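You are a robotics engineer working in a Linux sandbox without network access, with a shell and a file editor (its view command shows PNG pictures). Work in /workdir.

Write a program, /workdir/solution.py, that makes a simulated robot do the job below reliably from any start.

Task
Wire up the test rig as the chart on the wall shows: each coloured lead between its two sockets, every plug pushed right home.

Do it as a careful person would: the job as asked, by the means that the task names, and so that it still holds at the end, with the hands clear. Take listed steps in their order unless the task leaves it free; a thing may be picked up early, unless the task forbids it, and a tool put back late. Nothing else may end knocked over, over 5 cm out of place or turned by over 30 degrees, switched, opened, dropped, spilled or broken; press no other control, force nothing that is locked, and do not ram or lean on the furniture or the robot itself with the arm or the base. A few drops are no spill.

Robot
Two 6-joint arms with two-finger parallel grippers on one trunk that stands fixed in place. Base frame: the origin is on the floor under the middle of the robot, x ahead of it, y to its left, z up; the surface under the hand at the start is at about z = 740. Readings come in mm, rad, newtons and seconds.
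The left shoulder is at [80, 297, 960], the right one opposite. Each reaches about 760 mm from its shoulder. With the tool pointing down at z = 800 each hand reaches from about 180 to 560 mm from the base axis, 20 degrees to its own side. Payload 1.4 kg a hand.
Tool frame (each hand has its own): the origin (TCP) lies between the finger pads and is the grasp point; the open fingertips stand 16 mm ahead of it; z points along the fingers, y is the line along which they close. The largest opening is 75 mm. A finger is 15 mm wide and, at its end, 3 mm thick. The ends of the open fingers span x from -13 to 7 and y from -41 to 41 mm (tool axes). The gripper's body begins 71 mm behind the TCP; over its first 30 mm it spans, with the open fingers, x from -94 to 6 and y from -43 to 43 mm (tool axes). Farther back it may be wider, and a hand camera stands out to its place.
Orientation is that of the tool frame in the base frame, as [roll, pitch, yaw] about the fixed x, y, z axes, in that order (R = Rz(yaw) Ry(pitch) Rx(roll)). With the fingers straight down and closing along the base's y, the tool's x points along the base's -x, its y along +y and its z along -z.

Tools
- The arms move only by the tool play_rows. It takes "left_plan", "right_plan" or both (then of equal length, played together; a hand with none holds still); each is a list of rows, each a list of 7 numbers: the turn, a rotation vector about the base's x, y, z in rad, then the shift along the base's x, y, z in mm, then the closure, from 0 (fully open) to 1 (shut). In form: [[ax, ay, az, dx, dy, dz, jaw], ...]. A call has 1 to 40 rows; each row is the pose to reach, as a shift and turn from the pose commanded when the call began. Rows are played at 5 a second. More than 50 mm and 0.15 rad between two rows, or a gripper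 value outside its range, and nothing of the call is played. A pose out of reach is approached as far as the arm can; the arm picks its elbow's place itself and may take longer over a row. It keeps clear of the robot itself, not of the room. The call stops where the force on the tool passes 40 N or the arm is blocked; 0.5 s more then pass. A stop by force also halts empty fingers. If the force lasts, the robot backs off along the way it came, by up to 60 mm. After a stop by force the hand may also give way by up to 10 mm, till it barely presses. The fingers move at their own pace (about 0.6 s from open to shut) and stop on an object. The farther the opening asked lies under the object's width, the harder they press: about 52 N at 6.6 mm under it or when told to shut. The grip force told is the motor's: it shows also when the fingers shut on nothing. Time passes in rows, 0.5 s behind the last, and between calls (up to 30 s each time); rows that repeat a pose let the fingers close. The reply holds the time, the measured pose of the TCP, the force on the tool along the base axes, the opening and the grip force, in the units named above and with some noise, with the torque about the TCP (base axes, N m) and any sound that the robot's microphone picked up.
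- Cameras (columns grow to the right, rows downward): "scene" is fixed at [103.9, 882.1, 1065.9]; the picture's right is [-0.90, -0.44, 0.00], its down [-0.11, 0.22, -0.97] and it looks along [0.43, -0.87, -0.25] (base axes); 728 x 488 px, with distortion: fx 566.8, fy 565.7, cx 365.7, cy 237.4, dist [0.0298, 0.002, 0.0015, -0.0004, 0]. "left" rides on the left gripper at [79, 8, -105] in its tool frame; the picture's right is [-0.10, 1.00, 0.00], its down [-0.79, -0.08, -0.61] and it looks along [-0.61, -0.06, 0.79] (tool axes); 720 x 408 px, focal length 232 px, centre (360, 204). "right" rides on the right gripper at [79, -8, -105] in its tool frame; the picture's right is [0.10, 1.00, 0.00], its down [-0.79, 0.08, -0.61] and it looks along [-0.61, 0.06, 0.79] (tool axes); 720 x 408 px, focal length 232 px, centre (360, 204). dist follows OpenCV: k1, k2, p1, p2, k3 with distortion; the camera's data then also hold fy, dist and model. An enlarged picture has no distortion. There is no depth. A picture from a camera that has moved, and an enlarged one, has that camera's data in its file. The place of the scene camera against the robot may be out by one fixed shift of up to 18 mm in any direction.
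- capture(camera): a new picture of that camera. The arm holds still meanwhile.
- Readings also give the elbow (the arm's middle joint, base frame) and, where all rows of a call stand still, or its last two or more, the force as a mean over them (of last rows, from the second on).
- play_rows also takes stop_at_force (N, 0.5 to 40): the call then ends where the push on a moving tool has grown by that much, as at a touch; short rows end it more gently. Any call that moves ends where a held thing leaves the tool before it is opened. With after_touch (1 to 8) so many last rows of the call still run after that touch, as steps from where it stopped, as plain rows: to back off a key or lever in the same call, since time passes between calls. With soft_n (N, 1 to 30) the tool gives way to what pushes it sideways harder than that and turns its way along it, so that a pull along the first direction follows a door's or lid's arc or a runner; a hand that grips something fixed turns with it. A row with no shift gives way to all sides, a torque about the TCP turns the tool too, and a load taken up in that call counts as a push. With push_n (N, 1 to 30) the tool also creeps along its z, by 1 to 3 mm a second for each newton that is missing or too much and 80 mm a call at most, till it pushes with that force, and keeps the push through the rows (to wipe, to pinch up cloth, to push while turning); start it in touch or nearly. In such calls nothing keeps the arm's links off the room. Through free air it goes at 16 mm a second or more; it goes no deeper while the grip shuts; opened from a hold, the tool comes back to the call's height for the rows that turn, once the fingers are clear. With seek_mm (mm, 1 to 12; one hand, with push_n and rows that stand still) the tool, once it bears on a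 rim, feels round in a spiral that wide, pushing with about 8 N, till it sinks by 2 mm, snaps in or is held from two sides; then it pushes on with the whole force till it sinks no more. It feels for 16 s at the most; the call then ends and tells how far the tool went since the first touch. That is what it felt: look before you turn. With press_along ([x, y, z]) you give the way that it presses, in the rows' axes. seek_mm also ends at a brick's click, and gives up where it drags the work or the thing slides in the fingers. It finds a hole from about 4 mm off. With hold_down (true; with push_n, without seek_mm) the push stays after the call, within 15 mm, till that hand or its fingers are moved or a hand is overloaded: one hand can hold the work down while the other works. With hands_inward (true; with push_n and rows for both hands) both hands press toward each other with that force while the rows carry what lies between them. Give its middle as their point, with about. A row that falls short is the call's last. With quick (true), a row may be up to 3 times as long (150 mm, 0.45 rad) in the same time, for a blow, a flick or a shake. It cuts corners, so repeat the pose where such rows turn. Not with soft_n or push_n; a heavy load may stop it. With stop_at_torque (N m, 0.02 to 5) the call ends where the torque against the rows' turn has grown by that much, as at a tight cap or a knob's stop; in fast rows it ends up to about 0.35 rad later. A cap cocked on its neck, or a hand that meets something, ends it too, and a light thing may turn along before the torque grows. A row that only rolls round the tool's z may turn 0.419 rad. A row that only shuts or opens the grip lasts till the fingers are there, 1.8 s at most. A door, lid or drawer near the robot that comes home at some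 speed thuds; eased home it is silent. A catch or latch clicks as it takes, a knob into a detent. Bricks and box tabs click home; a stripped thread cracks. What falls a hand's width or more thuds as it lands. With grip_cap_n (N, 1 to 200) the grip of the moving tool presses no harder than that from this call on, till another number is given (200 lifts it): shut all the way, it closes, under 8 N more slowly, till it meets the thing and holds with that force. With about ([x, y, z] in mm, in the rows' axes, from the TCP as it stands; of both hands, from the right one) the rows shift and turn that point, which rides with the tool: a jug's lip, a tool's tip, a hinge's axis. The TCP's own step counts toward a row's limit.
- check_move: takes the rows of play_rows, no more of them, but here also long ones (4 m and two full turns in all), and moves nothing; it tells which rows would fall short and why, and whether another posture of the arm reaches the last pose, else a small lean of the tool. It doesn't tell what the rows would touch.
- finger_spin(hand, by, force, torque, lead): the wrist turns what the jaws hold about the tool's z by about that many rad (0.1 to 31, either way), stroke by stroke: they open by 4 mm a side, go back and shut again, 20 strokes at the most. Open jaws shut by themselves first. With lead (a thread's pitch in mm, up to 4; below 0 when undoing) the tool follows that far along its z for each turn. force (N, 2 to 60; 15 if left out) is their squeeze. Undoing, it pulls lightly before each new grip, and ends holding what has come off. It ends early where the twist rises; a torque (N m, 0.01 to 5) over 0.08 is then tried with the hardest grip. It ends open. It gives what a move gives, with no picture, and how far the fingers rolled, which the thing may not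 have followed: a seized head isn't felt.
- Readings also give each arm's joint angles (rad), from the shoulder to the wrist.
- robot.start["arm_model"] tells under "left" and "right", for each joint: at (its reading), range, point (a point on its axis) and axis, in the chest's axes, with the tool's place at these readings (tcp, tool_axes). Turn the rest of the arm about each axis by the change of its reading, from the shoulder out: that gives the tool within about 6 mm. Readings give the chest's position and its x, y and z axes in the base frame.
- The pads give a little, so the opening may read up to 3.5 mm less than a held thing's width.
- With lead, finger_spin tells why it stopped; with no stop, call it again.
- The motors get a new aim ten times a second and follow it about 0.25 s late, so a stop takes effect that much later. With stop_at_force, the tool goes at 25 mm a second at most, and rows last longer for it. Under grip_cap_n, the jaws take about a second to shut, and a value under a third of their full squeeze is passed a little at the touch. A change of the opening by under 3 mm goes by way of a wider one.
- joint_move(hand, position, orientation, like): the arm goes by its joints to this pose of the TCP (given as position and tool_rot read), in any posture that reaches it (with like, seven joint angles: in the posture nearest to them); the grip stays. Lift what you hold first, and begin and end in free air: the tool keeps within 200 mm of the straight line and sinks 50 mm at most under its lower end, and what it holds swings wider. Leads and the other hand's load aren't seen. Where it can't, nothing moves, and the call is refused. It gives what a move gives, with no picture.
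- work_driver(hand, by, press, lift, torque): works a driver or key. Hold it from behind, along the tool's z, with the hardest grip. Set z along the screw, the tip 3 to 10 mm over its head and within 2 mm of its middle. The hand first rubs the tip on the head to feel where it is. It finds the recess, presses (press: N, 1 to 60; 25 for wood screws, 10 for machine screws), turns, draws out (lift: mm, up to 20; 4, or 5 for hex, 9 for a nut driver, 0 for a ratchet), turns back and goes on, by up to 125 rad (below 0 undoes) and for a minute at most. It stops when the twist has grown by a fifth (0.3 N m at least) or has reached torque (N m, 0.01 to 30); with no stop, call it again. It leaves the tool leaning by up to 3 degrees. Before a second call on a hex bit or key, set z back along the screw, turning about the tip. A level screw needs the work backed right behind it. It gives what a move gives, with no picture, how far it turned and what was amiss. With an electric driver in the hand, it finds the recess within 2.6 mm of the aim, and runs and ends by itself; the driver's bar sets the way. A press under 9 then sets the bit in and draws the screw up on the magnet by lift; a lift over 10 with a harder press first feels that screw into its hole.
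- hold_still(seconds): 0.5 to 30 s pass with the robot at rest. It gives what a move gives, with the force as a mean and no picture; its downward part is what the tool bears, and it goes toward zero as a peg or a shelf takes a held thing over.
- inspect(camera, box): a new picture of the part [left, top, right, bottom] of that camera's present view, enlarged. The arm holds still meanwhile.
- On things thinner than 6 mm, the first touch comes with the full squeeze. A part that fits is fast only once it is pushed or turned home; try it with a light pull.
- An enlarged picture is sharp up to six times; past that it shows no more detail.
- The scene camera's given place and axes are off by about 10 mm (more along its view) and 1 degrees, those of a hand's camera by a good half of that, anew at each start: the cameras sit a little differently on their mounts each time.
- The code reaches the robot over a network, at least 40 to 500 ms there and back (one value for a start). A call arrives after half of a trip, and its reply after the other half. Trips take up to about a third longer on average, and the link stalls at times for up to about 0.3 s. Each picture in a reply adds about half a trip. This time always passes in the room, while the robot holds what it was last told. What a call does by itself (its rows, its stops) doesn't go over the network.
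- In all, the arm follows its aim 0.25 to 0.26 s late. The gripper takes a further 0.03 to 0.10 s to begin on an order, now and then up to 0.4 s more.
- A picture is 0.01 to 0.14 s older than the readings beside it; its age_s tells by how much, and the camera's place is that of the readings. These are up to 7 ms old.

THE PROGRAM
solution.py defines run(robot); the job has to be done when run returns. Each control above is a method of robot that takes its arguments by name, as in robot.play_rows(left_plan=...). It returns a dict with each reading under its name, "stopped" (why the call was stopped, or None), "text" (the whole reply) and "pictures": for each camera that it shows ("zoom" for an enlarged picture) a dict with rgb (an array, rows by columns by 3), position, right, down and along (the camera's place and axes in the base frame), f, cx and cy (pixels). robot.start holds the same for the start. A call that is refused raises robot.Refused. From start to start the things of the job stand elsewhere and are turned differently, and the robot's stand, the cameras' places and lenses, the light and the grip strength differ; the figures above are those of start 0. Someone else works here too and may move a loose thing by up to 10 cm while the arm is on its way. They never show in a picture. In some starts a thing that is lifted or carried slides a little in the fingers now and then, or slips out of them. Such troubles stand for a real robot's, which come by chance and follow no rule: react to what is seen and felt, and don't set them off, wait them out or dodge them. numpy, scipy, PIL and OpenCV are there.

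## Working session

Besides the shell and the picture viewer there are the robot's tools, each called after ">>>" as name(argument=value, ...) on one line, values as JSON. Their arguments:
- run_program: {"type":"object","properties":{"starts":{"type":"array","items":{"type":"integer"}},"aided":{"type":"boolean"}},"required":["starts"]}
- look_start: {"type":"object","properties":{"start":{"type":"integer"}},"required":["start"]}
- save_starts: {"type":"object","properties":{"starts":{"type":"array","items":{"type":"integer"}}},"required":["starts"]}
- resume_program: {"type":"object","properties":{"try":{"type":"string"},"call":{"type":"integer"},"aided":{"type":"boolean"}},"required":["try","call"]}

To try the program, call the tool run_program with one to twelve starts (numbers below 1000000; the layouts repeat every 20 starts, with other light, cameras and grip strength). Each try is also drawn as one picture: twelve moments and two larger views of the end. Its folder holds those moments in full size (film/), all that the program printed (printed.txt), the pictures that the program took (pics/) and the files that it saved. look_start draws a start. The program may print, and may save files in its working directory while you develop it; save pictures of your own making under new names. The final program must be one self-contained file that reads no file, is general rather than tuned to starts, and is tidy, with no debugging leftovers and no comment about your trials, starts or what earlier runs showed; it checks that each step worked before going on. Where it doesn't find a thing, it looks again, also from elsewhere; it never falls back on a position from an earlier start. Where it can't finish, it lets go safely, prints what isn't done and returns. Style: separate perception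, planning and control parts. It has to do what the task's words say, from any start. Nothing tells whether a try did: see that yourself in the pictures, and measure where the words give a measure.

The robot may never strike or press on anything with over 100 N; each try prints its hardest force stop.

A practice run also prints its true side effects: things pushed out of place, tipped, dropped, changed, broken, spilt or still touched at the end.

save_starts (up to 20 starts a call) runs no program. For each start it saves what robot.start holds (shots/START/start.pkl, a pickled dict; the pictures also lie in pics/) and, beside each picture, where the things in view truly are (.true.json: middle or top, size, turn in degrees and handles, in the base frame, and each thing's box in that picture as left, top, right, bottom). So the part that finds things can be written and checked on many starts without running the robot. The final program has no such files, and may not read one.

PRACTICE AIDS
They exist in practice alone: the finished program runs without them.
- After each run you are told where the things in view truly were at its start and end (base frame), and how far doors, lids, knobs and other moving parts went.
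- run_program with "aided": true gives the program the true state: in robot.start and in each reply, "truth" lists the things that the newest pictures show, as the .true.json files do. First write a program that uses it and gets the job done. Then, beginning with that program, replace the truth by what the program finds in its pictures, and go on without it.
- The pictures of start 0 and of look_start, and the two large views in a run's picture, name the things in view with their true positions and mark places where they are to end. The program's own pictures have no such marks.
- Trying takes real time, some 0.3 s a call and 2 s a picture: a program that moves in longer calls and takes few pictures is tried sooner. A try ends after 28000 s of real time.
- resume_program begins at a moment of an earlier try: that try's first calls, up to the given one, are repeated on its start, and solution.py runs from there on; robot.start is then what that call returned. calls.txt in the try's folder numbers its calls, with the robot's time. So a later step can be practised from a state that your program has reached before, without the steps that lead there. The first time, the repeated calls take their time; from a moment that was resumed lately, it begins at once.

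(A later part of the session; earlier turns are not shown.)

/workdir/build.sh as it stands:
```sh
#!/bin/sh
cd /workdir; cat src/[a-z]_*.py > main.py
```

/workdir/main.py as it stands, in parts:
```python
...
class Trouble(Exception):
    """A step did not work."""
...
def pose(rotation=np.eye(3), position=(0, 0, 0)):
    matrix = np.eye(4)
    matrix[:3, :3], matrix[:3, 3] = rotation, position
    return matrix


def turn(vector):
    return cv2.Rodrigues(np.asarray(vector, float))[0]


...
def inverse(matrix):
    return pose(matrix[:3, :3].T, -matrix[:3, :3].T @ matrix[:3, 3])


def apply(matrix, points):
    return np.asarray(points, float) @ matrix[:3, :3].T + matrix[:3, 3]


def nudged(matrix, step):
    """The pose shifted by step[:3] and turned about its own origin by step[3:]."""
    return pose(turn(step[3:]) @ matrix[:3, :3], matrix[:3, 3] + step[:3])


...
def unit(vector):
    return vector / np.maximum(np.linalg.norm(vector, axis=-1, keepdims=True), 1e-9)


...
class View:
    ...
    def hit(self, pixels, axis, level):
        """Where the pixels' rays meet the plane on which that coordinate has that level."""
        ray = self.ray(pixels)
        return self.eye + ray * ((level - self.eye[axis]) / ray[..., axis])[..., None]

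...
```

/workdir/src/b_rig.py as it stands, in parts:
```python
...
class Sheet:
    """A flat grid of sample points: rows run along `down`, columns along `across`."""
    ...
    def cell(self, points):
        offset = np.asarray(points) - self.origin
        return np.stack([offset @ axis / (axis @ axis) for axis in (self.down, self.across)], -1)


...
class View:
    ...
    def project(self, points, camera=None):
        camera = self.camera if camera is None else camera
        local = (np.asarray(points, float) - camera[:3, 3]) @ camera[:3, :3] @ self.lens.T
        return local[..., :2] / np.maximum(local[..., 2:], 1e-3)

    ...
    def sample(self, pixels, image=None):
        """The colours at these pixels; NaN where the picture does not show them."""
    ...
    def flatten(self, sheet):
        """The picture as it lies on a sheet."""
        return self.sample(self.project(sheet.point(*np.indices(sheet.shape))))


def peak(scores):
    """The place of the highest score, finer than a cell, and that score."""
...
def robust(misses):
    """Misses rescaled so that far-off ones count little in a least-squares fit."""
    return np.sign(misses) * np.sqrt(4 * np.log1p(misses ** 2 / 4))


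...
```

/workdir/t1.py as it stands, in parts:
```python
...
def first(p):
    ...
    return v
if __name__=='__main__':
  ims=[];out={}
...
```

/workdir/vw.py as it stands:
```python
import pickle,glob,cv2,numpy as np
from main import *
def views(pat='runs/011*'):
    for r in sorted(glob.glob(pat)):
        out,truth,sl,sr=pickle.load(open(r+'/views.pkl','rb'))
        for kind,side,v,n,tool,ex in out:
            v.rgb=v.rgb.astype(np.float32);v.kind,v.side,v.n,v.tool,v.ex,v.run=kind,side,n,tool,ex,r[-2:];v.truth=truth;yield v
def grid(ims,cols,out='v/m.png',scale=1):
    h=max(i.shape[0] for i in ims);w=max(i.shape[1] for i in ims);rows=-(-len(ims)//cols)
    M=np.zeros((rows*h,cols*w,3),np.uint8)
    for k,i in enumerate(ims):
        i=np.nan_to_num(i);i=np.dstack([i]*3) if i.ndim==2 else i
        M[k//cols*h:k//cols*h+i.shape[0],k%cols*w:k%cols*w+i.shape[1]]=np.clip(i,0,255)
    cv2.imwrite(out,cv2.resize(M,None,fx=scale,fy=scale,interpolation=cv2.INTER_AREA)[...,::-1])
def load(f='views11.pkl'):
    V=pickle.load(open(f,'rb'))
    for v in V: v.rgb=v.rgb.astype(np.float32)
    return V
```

View /workdir/v/m.png

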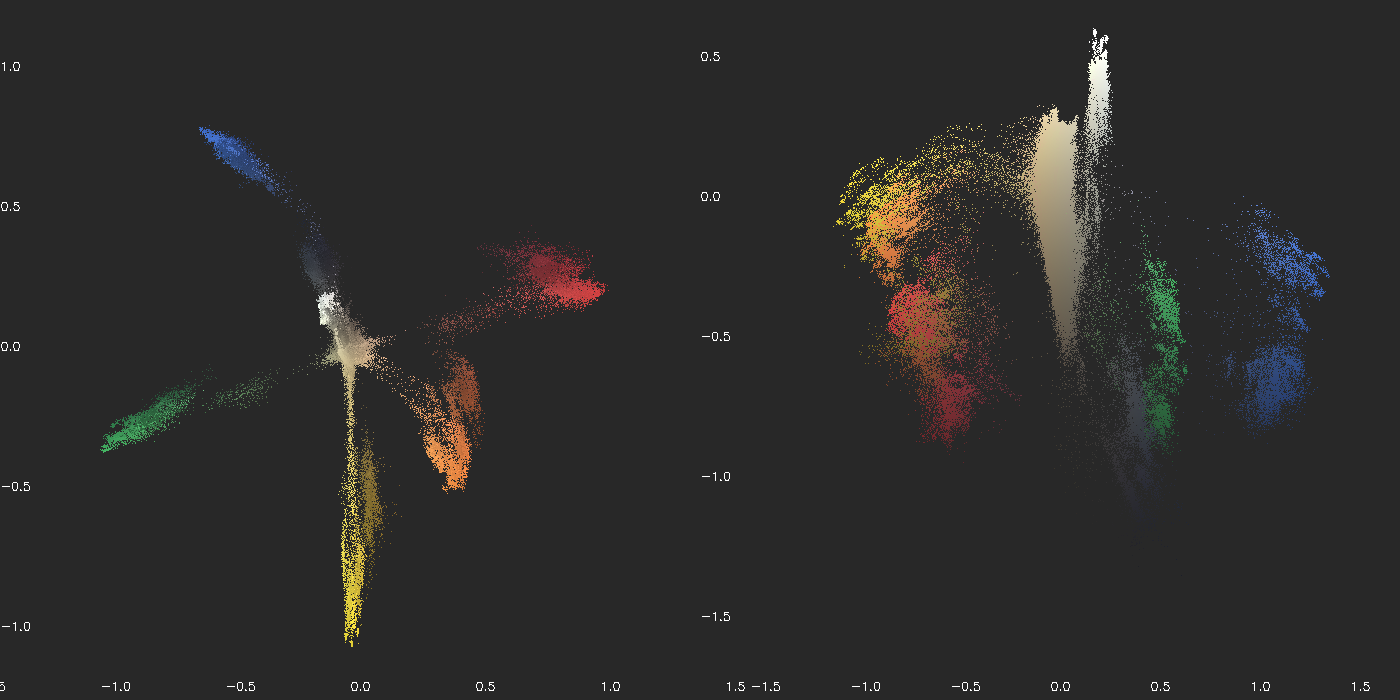

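```bash
cd /workdir; cat > src/d_plugs.py <<'E'
# ----------------------------------------------------------------------------------------------
# Perception: leads and plugs
# ----------------------------------------------------------------------------------------------

# A plug's frame lies in the middle of its body; x points along its pin.
BODY = np.array([14.0, 6.0, 6.0])                # half sizes
ROUNDING, PIN_LENGTH = 1.2, 13.0

# Each material against the bench, lit and shaded: log of red to green, of blue to green, of brightness.
MATERIALS = {
    "green": [(-0.95, -0.30, -0.35), (-0.70, -0.20, -0.80)],
    "red": [(0.88, 0.20, -0.35), (0.68, 0.30, -0.85)],
    "white": [(-0.09, 0.13, 0.55), (-0.06, 0.12, -0.25)],
    "black": [(-0.12, 0.25, -0.60), (-0.15, 0.32, -1.30)],
    "orange": [(0.38, -0.42, 0.00), (0.42, -0.10, -0.60)],
    "yellow": [(0.00, -0.95, 0.05), (0.06, -0.45, -0.55)],
    "blue": [(-0.55, 0.72, -0.15), (-0.40, 0.60, -0.75)],
    "bench": [(0.00, -0.02, 0.25), (0.00, 0.07, -0.65)],
}
COLOURS = list(MATERIALS)[:-1]
BENCH = Sheet(np.array([-8.0, 340.0, BODY[2]]), -X, -Y, (330, 860))


@dataclass(eq=False)
class Plug:
    colour: str
    frame: np.ndarray
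    score: float = 1.0

    @property
    def place(self):
        return self.frame[:3, 3]

    @property
    def yaw(self):
        return np.arctan2(self.frame[1, 0], self.frame[0, 0])


def level_frame(position, yaw):
    return pose(turn(Z * yaw), position)


def tint(rgb, reference):
    ratio = np.log(rgb + 8) - np.log(reference + 8)
    return np.stack([ratio[..., 0] - ratio[..., 1], ratio[..., 2] - ratio[..., 1], ratio.mean(-1)], -1)


def bench_colour(view):
    patch = view.flatten(Sheet(np.array([-10.0, 260.0, 0.0]), -4 * X, -4 * Y, (60, 160))).reshape(-1, 3)
    patch = patch[np.isfinite(patch).all(1)]
    if len(patch) < 20:
        raise Trouble("the picture does not show the bench")
    return np.median(patch, axis=0)


def likeness(view, bench=None):
    """For each lead's colour, a picture of how much each pixel looks like it (0 to 1)."""
    weights = np.float32([1, 1, 0.35])
    seen = tint(cv2.GaussianBlur(view.rgb, (0, 0), 0.7), bench_colour(view) if bench is None else bench) * weights
    distances = []
    for lit, shaded in np.float32(list(MATERIALS.values())) * weights:
        offset, span = seen - lit, shaded - lit
        distances.append(((offset - np.clip(offset @ span / (span @ span), 0, 1)[..., None] * span) ** 2).sum(-1))
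    nearness = 1 / (np.float32(distances) + 4e-4)
    return dict(zip(COLOURS, nearness / nearness.sum(0)))


def plug_template():
    """Points in a lying plug's frame, and the weights with which its colour counts there."""
    def block(xs, ys):
        return [(x, y, 0) for x in xs for y in ys]

    groups = [(block(np.linspace(-12, 12, 7), (-4.5, -1.5, 1.5, 4.5)), 0.8),
              (block(np.linspace(-22, -17, 3), (-1.5, 1.5)) + block((-25, -28, -31), (0,)), 0.2),
              (block(np.linspace(-12, 12, 5), (-13, 13)), -0.15),
              (block((-26, -30, -34), (-9, 9)), -0.15),
              (block((21, 24, 27), (-3, 0, 3)), -0.3)]
    return (np.concatenate([points for points, _ in groups]).astype(float),
            np.concatenate([np.full(len(points), weight / len(points)) for points, weight in groups]))


def lying_plugs(view, colour, like):
    """The plugs of this colour that lie on the bench, the clearest first."""
    flat = view.sample(view.project(BENCH.point(*np.indices(BENCH.shape))), like)
    solid = cv2.blur(np.nan_to_num(flat), (8, 8))[::2, ::2] > 0.55
    places = BENCH.point(*(2 * np.array(np.nonzero(solid))))[:1500]
    if not len(places):
        return []
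    template, weights = plug_template()
    yaws = np.radians(np.arange(-180, 180, 7.5))
    scores = np.empty((len(places), len(yaws)))
    for k, yaw in enumerate(yaws):
        cells = BENCH.cell(places[:, None] + template @ turn(Z * yaw).T)[..., ::-1].astype(np.float32)
        values = cv2.remap(flat, cells, None, cv2.INTER_LINEAR, borderValue=np.nan)
        scores[:, k] = np.nan_to_num(values, nan=0.3) @ weights
    plugs = []
    while scores.max() > 0.45 and len(plugs) < 3:
        i, k = np.unravel_index(scores.argmax(), scores.shape)
        plugs.append(Plug(colour, level_frame(places[i], yaws[k]), scores[i, k]))
        offsets = np.abs(apply(inverse(plugs[-1].frame), places))
        scores[(offsets[:, 0] < 26) & (offsets[:, 1] < 11)] = 0
    return plugs


def outline(view, frame, spacing=1.5):
    """Points on the outline of a plug's body (plug frame), each with its outward normal."""
    eye, inner = apply(inverse(frame), view.eye), BODY - ROUNDING
    points, normals = [], []
    for along in range(3):
        for signs in itertools.product((-1, 1), repeat=2):
            corner = np.insert(signs, along, 0)
            if np.sum((eye * corner > inner)[corner != 0]) != 1:
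                continue
            steps = np.linspace(-1, 1, round(2 * inner[along] / spacing)) * (inner[along] - 0.5)
            edge = corner * inner + steps[:, None] * np.eye(3)[along]
            normal = unit(np.cross(edge - eye, np.eye(3)[along]))
            normal *= np.sign(normal @ corner)[:, None]
            points.append(edge + ROUNDING * normal)
            normals.append(normal)
    points, normals = np.concatenate(points), np.concatenate(normals)
    rays = unit(points - eye)
    sleeve = np.outer(np.linspace(-BODY[0] - 30, -BODY[0], 16), X) - eye
    distance = np.linalg.norm(np.cross(rays[:, None], sleeve), axis=2)
    free = (distance > np.linspace(1.5, 5.5, 16)).all(1) | (points[:, 0] > -BODY[0] + 6)
    return points[free], normals[free]


def fit_plug(views, frame, freedoms, reaches=(5.0, 2.5, 1.5), step=0.25):
    """Fit a plug's frame to its outline in (view, likeness) pairs.

    freedoms: how far it may be off, as shifts and turns along its own axes.
    Returns the frame and the share of the outline that was found.
    """
    freedoms, expected, change, share = np.array(freedoms, float), frame, np.zeros(6), 0.0

    def moved(change):
        return expected @ nudged(np.eye(4), change * freedoms)

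    for reach in reaches:
        offsets = np.arange(-reach - 1, reach + 1 + step, step)
        found, total = [], 0
        for view, like in views:
            points, normals = outline(view, frame)
            lines = apply(frame, points[:, None] + offsets[:, None] * normals[:, None])
            drops = -ndimage.gaussian_filter1d(view.sample(view.project(lines), like), 0.6 / step, axis=1, order=1)
            total += np.isfinite(drops).all(1).sum()
            for point, normal, drop in zip(points, normals, drops):
                place, height = peak(np.nan_to_num(drop) * (1 - 0.4 * (offsets / offsets[-1]) ** 2))
                if height > 0.1 * step and np.isfinite(drop).all():
                    found.append((point, frame[:3, :3] @ normal,
                                  apply(frame, point + normal * (offsets[0] + place[0] * step))))
        if len(found) < 6:
            return frame, 0.0
        points, normals, seen = map(np.array, zip(*found))

        def gaps(change):
            return ((apply(moved(change), points) - seen) * normals).sum(1)

        change = least_squares(lambda c: np.r_[robust(gaps(c) / (0.2 * reach)), c], change, method="lm").x
        frame, share = moved(change), np.sum(np.abs(gaps(change)) < 0.8) / total
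    return frame, share


E
./build.sh; cat > t6.py <<'E'
from vw import *
import time,main
V=load();ims=[]
def draw(v,im,fr,col=(255,0,255)):
    pts,_=outline(v,fr)
    for p in v.project(apply(fr,pts)): cv2.circle(im,tuple(int(round(x*16)) for x in p),8,col,-1,8,4)
    a,b=v.project(apply(fr,[[14,0,0],[27,0,0]]));cv2.circle(im,tuple(int(round(x)) for x in b),2,(0,255,255),-1)
if __name__=='__main__':
  for v in V:
    if v.kind!='bench': continue
    t=time.time();lk=likeness(v);s=''
    for c in COLOURS:
        ps=lying_plugs(v,c,lk[c]);s+=c[:3]+' '+' '.join('%.2f'%p.score for p in ps)+' | '
    print(v.run,v.side[0],round(v.eye[1]),s,round(time.time()-t,1))
  for v in [v for v in V if v.kind=='zoom'][::2]:
    lk=likeness(v);im=v.rgb.copy()
    for c in COLOURS:
        for p in lying_plugs(v,c,lk[c]):
            fr,sh=fit_plug([(v,lk[c])],p.frame,(5,5,1e-3,1e-3,1e-3,.2));draw(v,im,fr)
            cv2.putText(im,'%.2f %.2f'%(p.score,sh),tuple(int(x) for x in v.project(fr[:3,3])+[25,0]),0,.45,(255,255,255))
    ims.append(im[:330])
  grid(ims[:8],2)
E
python3 t6.py
```

```text
21 l 131 gre 0.78 0.77 | red 0.74 0.70 | whi 0.89 0.88 0.65 | bla 0.81 0.80 | ora 0.91 0.90 0.53 | yel 0.88 0.88 | blu 0.87 |  0.5
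21 l -25 gre 0.81 0.80 | red 0.82 | whi 0.86 0.85 0.69 | bla 0.79 0.76 | ora 0.89 0.88 | yel 0.89 0.87 | blu 0.92 0.92 |  0.6
21 r -337 gre  | red 0.87 0.87 0.50 | whi 0.90 0.86 0.67 | bla 0.83 0.82 | ora 0.88 0.87 | yel 0.82 0.82 | blu 0.81 0.81 |  0.5
23 l 132 gre 0.78 0.72 | red 0.70 0.66 | whi 0.90 0.81 0.69 | bla 0.82 0.80 | ora 0.92 0.92 0.57 | yel 0.90 0.88 0.53 | blu 0.84 0.78 0.56 |  0.5
23 l -20 gre 0.87 0.79 | red 0.70 | whi 0.92 0.92 0.66 | bla 0.70 0.69 | ora 0.92 0.92 0.51 | yel 0.91 0.90 | blu 0.86 0.86 |  0.5
23 r -340 gre 0.91 0.90 0.54 | red 0.87 0.86 0.54 | whi 0.89 0.88 0.66 | bla 0.86 0.86 | ora 0.91 0.89 0.49 | yel 0.91 0.89 0.46 | blu 0.88 0.85 |  0.5
23 r -177 gre 0.92 0.92 0.48 | red 0.89 0.88 | whi 0.92 0.88 0.64 | bla 0.83 0.79 | ora 0.92 0.89 | yel 0.91 0.90 | blu 0.92 0.91 |  0.5
26 l 138 gre 0.84 0.70 | red 0.78 0.77 | whi 0.93 0.85 0.64 | bla 0.86 0.84 | ora 0.93 0.92 0.52 | yel 0.92 0.92 0.59 | blu 0.80 0.80 0.69 |  0.5
26 l -25 gre 0.92 0.91 | red 0.89 0.84 | whi 0.90 0.90 0.63 | bla 0.73 0.69 | ora 0.89 0.89 | yel 0.95 0.93 0.51 | blu 0.85 0.85 0.47 |  0.5
26 r -339 gre 0.86 0.85 0.55 | red 0.88 0.86 0.52 | whi 0.92 0.90 0.66 | bla 0.82 0.81 | ora 0.90 0.87 | yel 0.89 0.89 | blu 0.82 0.79 |  0.5
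27 l 136 gre 0.83 0.83 | red 0.80 0.74 | whi 0.89 0.78 0.64 | bla 0.83 0.80 | ora 0.88 0.87 0.51 | yel 0.87 0.86 0.55 | blu 0.87 0.85 0.53 |  0.5
27 l -28 gre 0.96 0.92 0.48 | red 0.88 0.75 | whi 0.89 0.89 0.64 | bla 0.74 0.74 | ora 0.90 0.90 0.48 | yel 0.90 0.88 0.48 | blu 0.91 0.90 |  0.5
27 r -341 gre 0.95 0.92 0.53 | red 0.87 0.86 0.46 | whi 0.89 0.89 0.67 | bla 0.86 0.84 | ora 0.90 0.88 0.46 | yel 0.93 0.93 0.47 | blu 0.83 0.81 |  0.5
27 r -181 gre 0.96 0.95 0.46 | red 0.87 0.87 | whi 0.93 0.92 0.68 | bla 0.83 0.81 | ora 0.90 0.89 0.53 | yel 0.93 0.78 0.46 | blu 0.91 0.91 0.47 |  0.5
28 l 143 gre 0.82 0.79 | red 0.64 0.64 | whi 0.94 0.93 0.65 | bla 0.83 0.81 | ora 0.89 0.87 0.51 | yel 0.92 0.92 0.55 | blu 0.88 0.87 |  0.5
28 l -22 gre 0.85 0.85 | red 0.80 0.76 | whi 0.92 0.91 0.65 | bla 0.74 0.71 | ora 0.89 0.87 0.46 | yel 0.91 0.90 0.47 | blu 0.89 0.88 |  0.5
28 r -340 gre 0.77 0.73 0.66 | red 0.79 0.79 0.53 | whi 0.90 0.89 0.62 | bla 0.85 0.82 | ora 0.92 0.92 0.50 | yel 0.90 0.89 0.49 | blu 0.80 0.62 |  0.5
28 r -182 gre 0.81 0.77 0.50 | red 0.84 0.83 | whi 0.94 0.93 0.58 | bla 0.79 0.78 | ora 0.87 0.84 0.50 | yel 0.88 0.50 0.47 | blu 0.91 0.91 |  0.4
31 l 138 gre 0.77 | red 0.66 0.64 | whi 0.90 0.89 0.62 | bla 0.78 0.74 | ora 0.92 0.91 0.52 | yel 0.91 0.91 0.57 | blu 0.82 0.79 0.59 |  0.5
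31 l -23 gre 0.86 0.85 | red 0.84 0.70 | whi 0.87 0.87 0.67 | bla 0.62 0.60 | ora 0.93 0.89 0.48 | yel 0.93 0.93 0.52 | blu 0.82 0.81 |  0.5
31 r -336 gre 0.80 0.72 0.68 | red 0.83 0.81 0.51 | whi 0.84 0.82 0.64 | bla 0.84 0.84 | ora 0.83 0.82 | yel 0.92 0.86 0.50 | blu 0.88 0.87 |  0.5
31 r -176 gre 0.83 0.82 0.61 | red 0.85 0.85 | whi 0.85 0.84 0.62 | bla 0.69 0.60 | ora 0.93 0.91 | yel 0.88 0.86 | blu 0.88 0.87 |  0.5
33 l 139 gre 0.90 0.88 | red 0.78 0.76 | whi 0.90 0.89 0.62 | bla 0.88 0.87 | ora 0.83 0.82 0.50 | yel 0.85 0.82 0.70 | blu 0.86 0.84 0.65 |  0.5
33 l -13 gre 0.87 0.87 | red 0.86 0.73 | whi 0.91 0.89 0.65 | bla 0.80 0.80 | ora 0.91 0.88 0.46 | yel 0.87 0.85 | blu 0.91 0.90 |  0.5
33 r -344 gre 0.74 0.72 0.57 | red 0.87 0.85 0.50 | whi 0.86 0.86 0.66 | bla 0.87 0.86 | ora 0.91 0.89 0.45 | yel 0.90 0.90 0.47 | blu 0.83 0.80 |  0.5
33 r -187 gre 0.82 0.82 0.54 | red 0.88 0.88 | whi 0.91 0.90 0.66 | bla 0.81 0.77 | ora 0.90 0.89 0.47 | yel 0.93 0.93 | blu 0.90 0.90 |  0.5
34 l 137 gre 0.81 0.73 | red 0.75 0.71 | whi 0.84 0.70 0.60 | bla 0.84 0.80 | ora 0.85 0.84 0.50 | yel 0.83 0.77 0.62 | blu 0.79 0.77 0.62 |  0.5
34 l -23 gre 0.93 0.91 | red 0.86 0.84 | whi 0.84 0.81 0.62 | bla 0.76 0.75 | ora 0.92 0.90 0.47 | yel 0.79 0.79 | blu 0.85 0.83 |  0.5
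```

View /workdir/v/m.png

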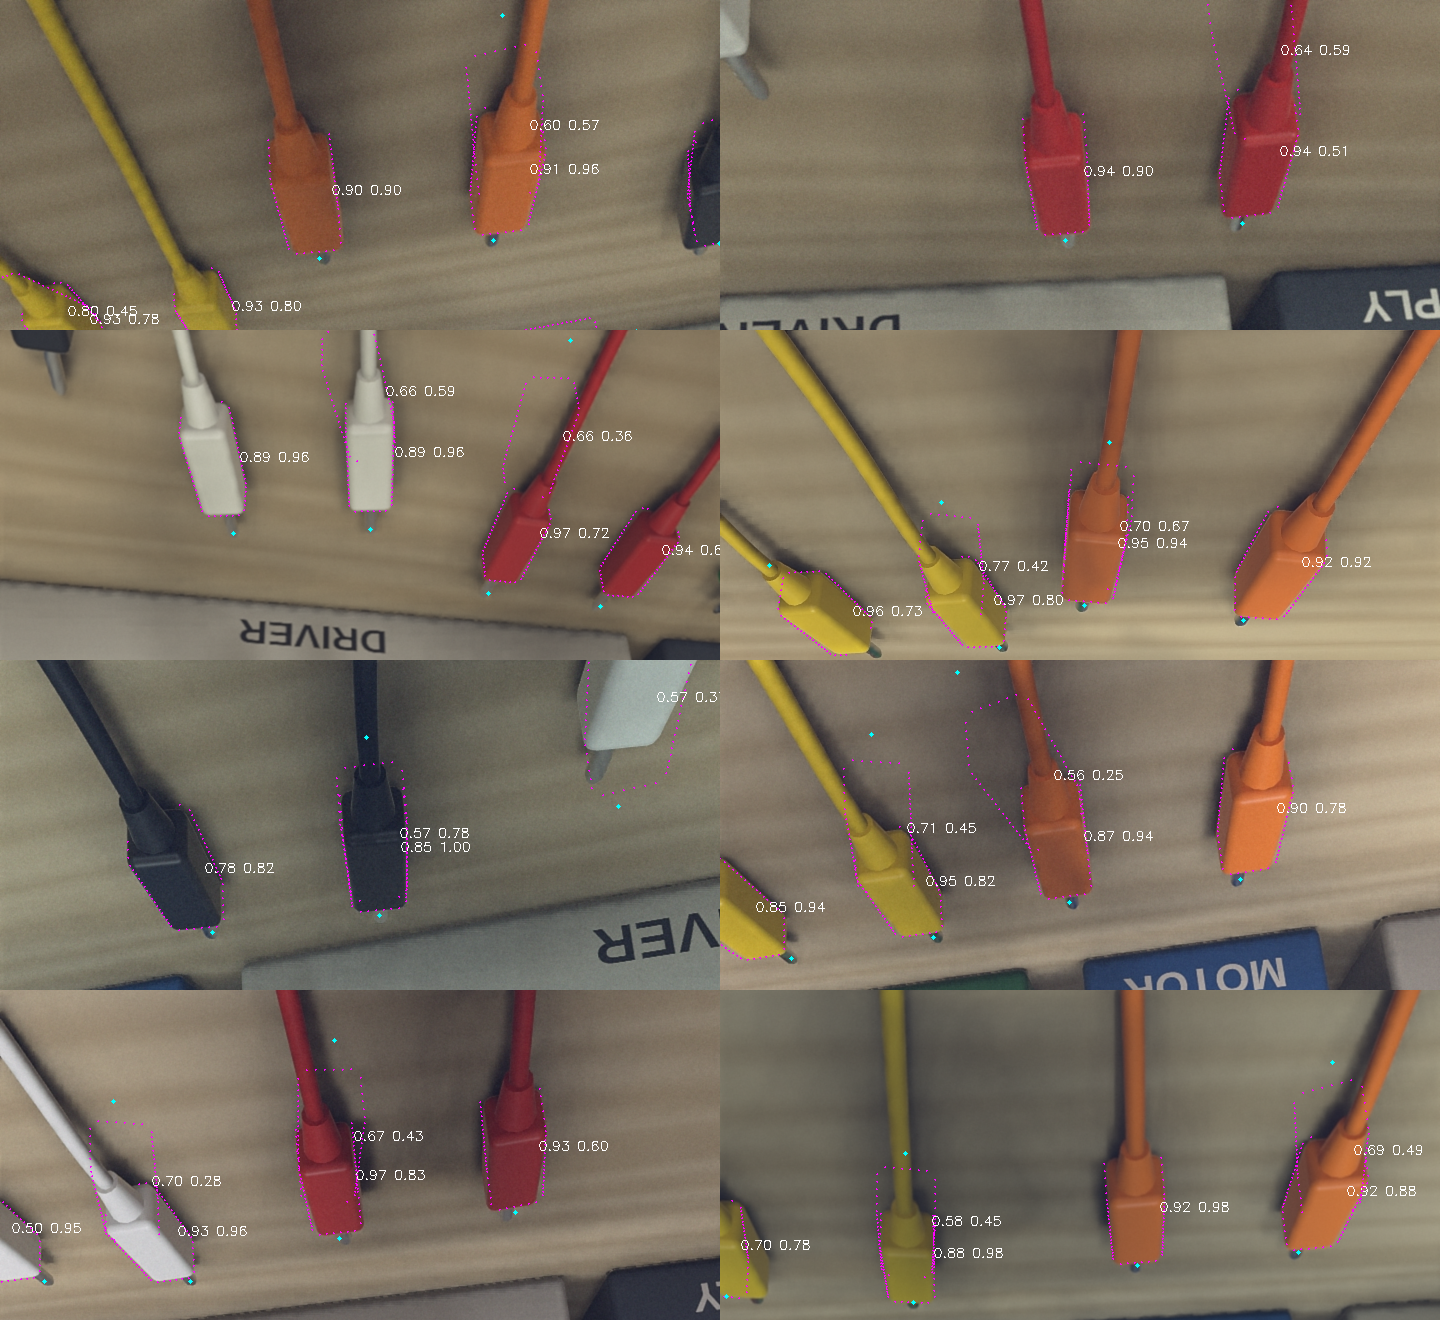

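```bash
cd /workdir; cat > t7.py <<'E'
from vw import *
import main
V=load();ims=[]
# orthophotos of top face (z=12) & mid plane for a few near plugs seen from above / side
k=0
for v in V:
    if v.kind not in('close',): continue
    lk=likeness(v)
    for c in ('red','yellow','orange','blue','green'):
        for p in lying_plugs(v,c,lk[c])[:2]:
            d=np.linalg.norm(p.place-v.eye)
            if d<105 and p.score>.85 and len(ims)<16:
                fr,sh=fit_plug([(v,lk[c])],p.frame,(5,5,1e-3,1e-3,1e-3,.2))
                im=v.flatten(Sheet(apply(fr,[36,16,0]),-fr[:3,0]/8,-fr[:3,1]/8,(72*8,32*8)))
                im=np.nan_to_num(im)*1.3
                m=np.nan_to_num(im)
                pts,_=outline(v,fr);h=v.hit(v.project(apply(fr,pts)),2,6);q=apply(inverse(fr),h)
                for x,y,_ in q: cv2.circle(m,(int((16-y)*8),int((36-x)*8)),1,(255,0,255),-1)
                for x in (27,14,-14,-25): cv2.line(m,(0,(36-x)*8),(255,(36-x)*8),(0,255,255))
                ims.append(m)
print(len(ims));grid(ims[:12],6)
E
python3 t7.py
```

```text
0Traceback (most recent call last):
  File "/workdir/t7.py", line 21, in <module>
    print(len(ims));grid(ims[:12],6)
                    ~~~~^^^^^^^^^^^^
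  File "/workdir/vw.py", line 9, in grid
    h=max(i.shape[0] for i in ims);w=max(i.shape[1] for i in ims);rows=-(-len(ims)//cols)
ValueError: max() iterable argument is empty
```

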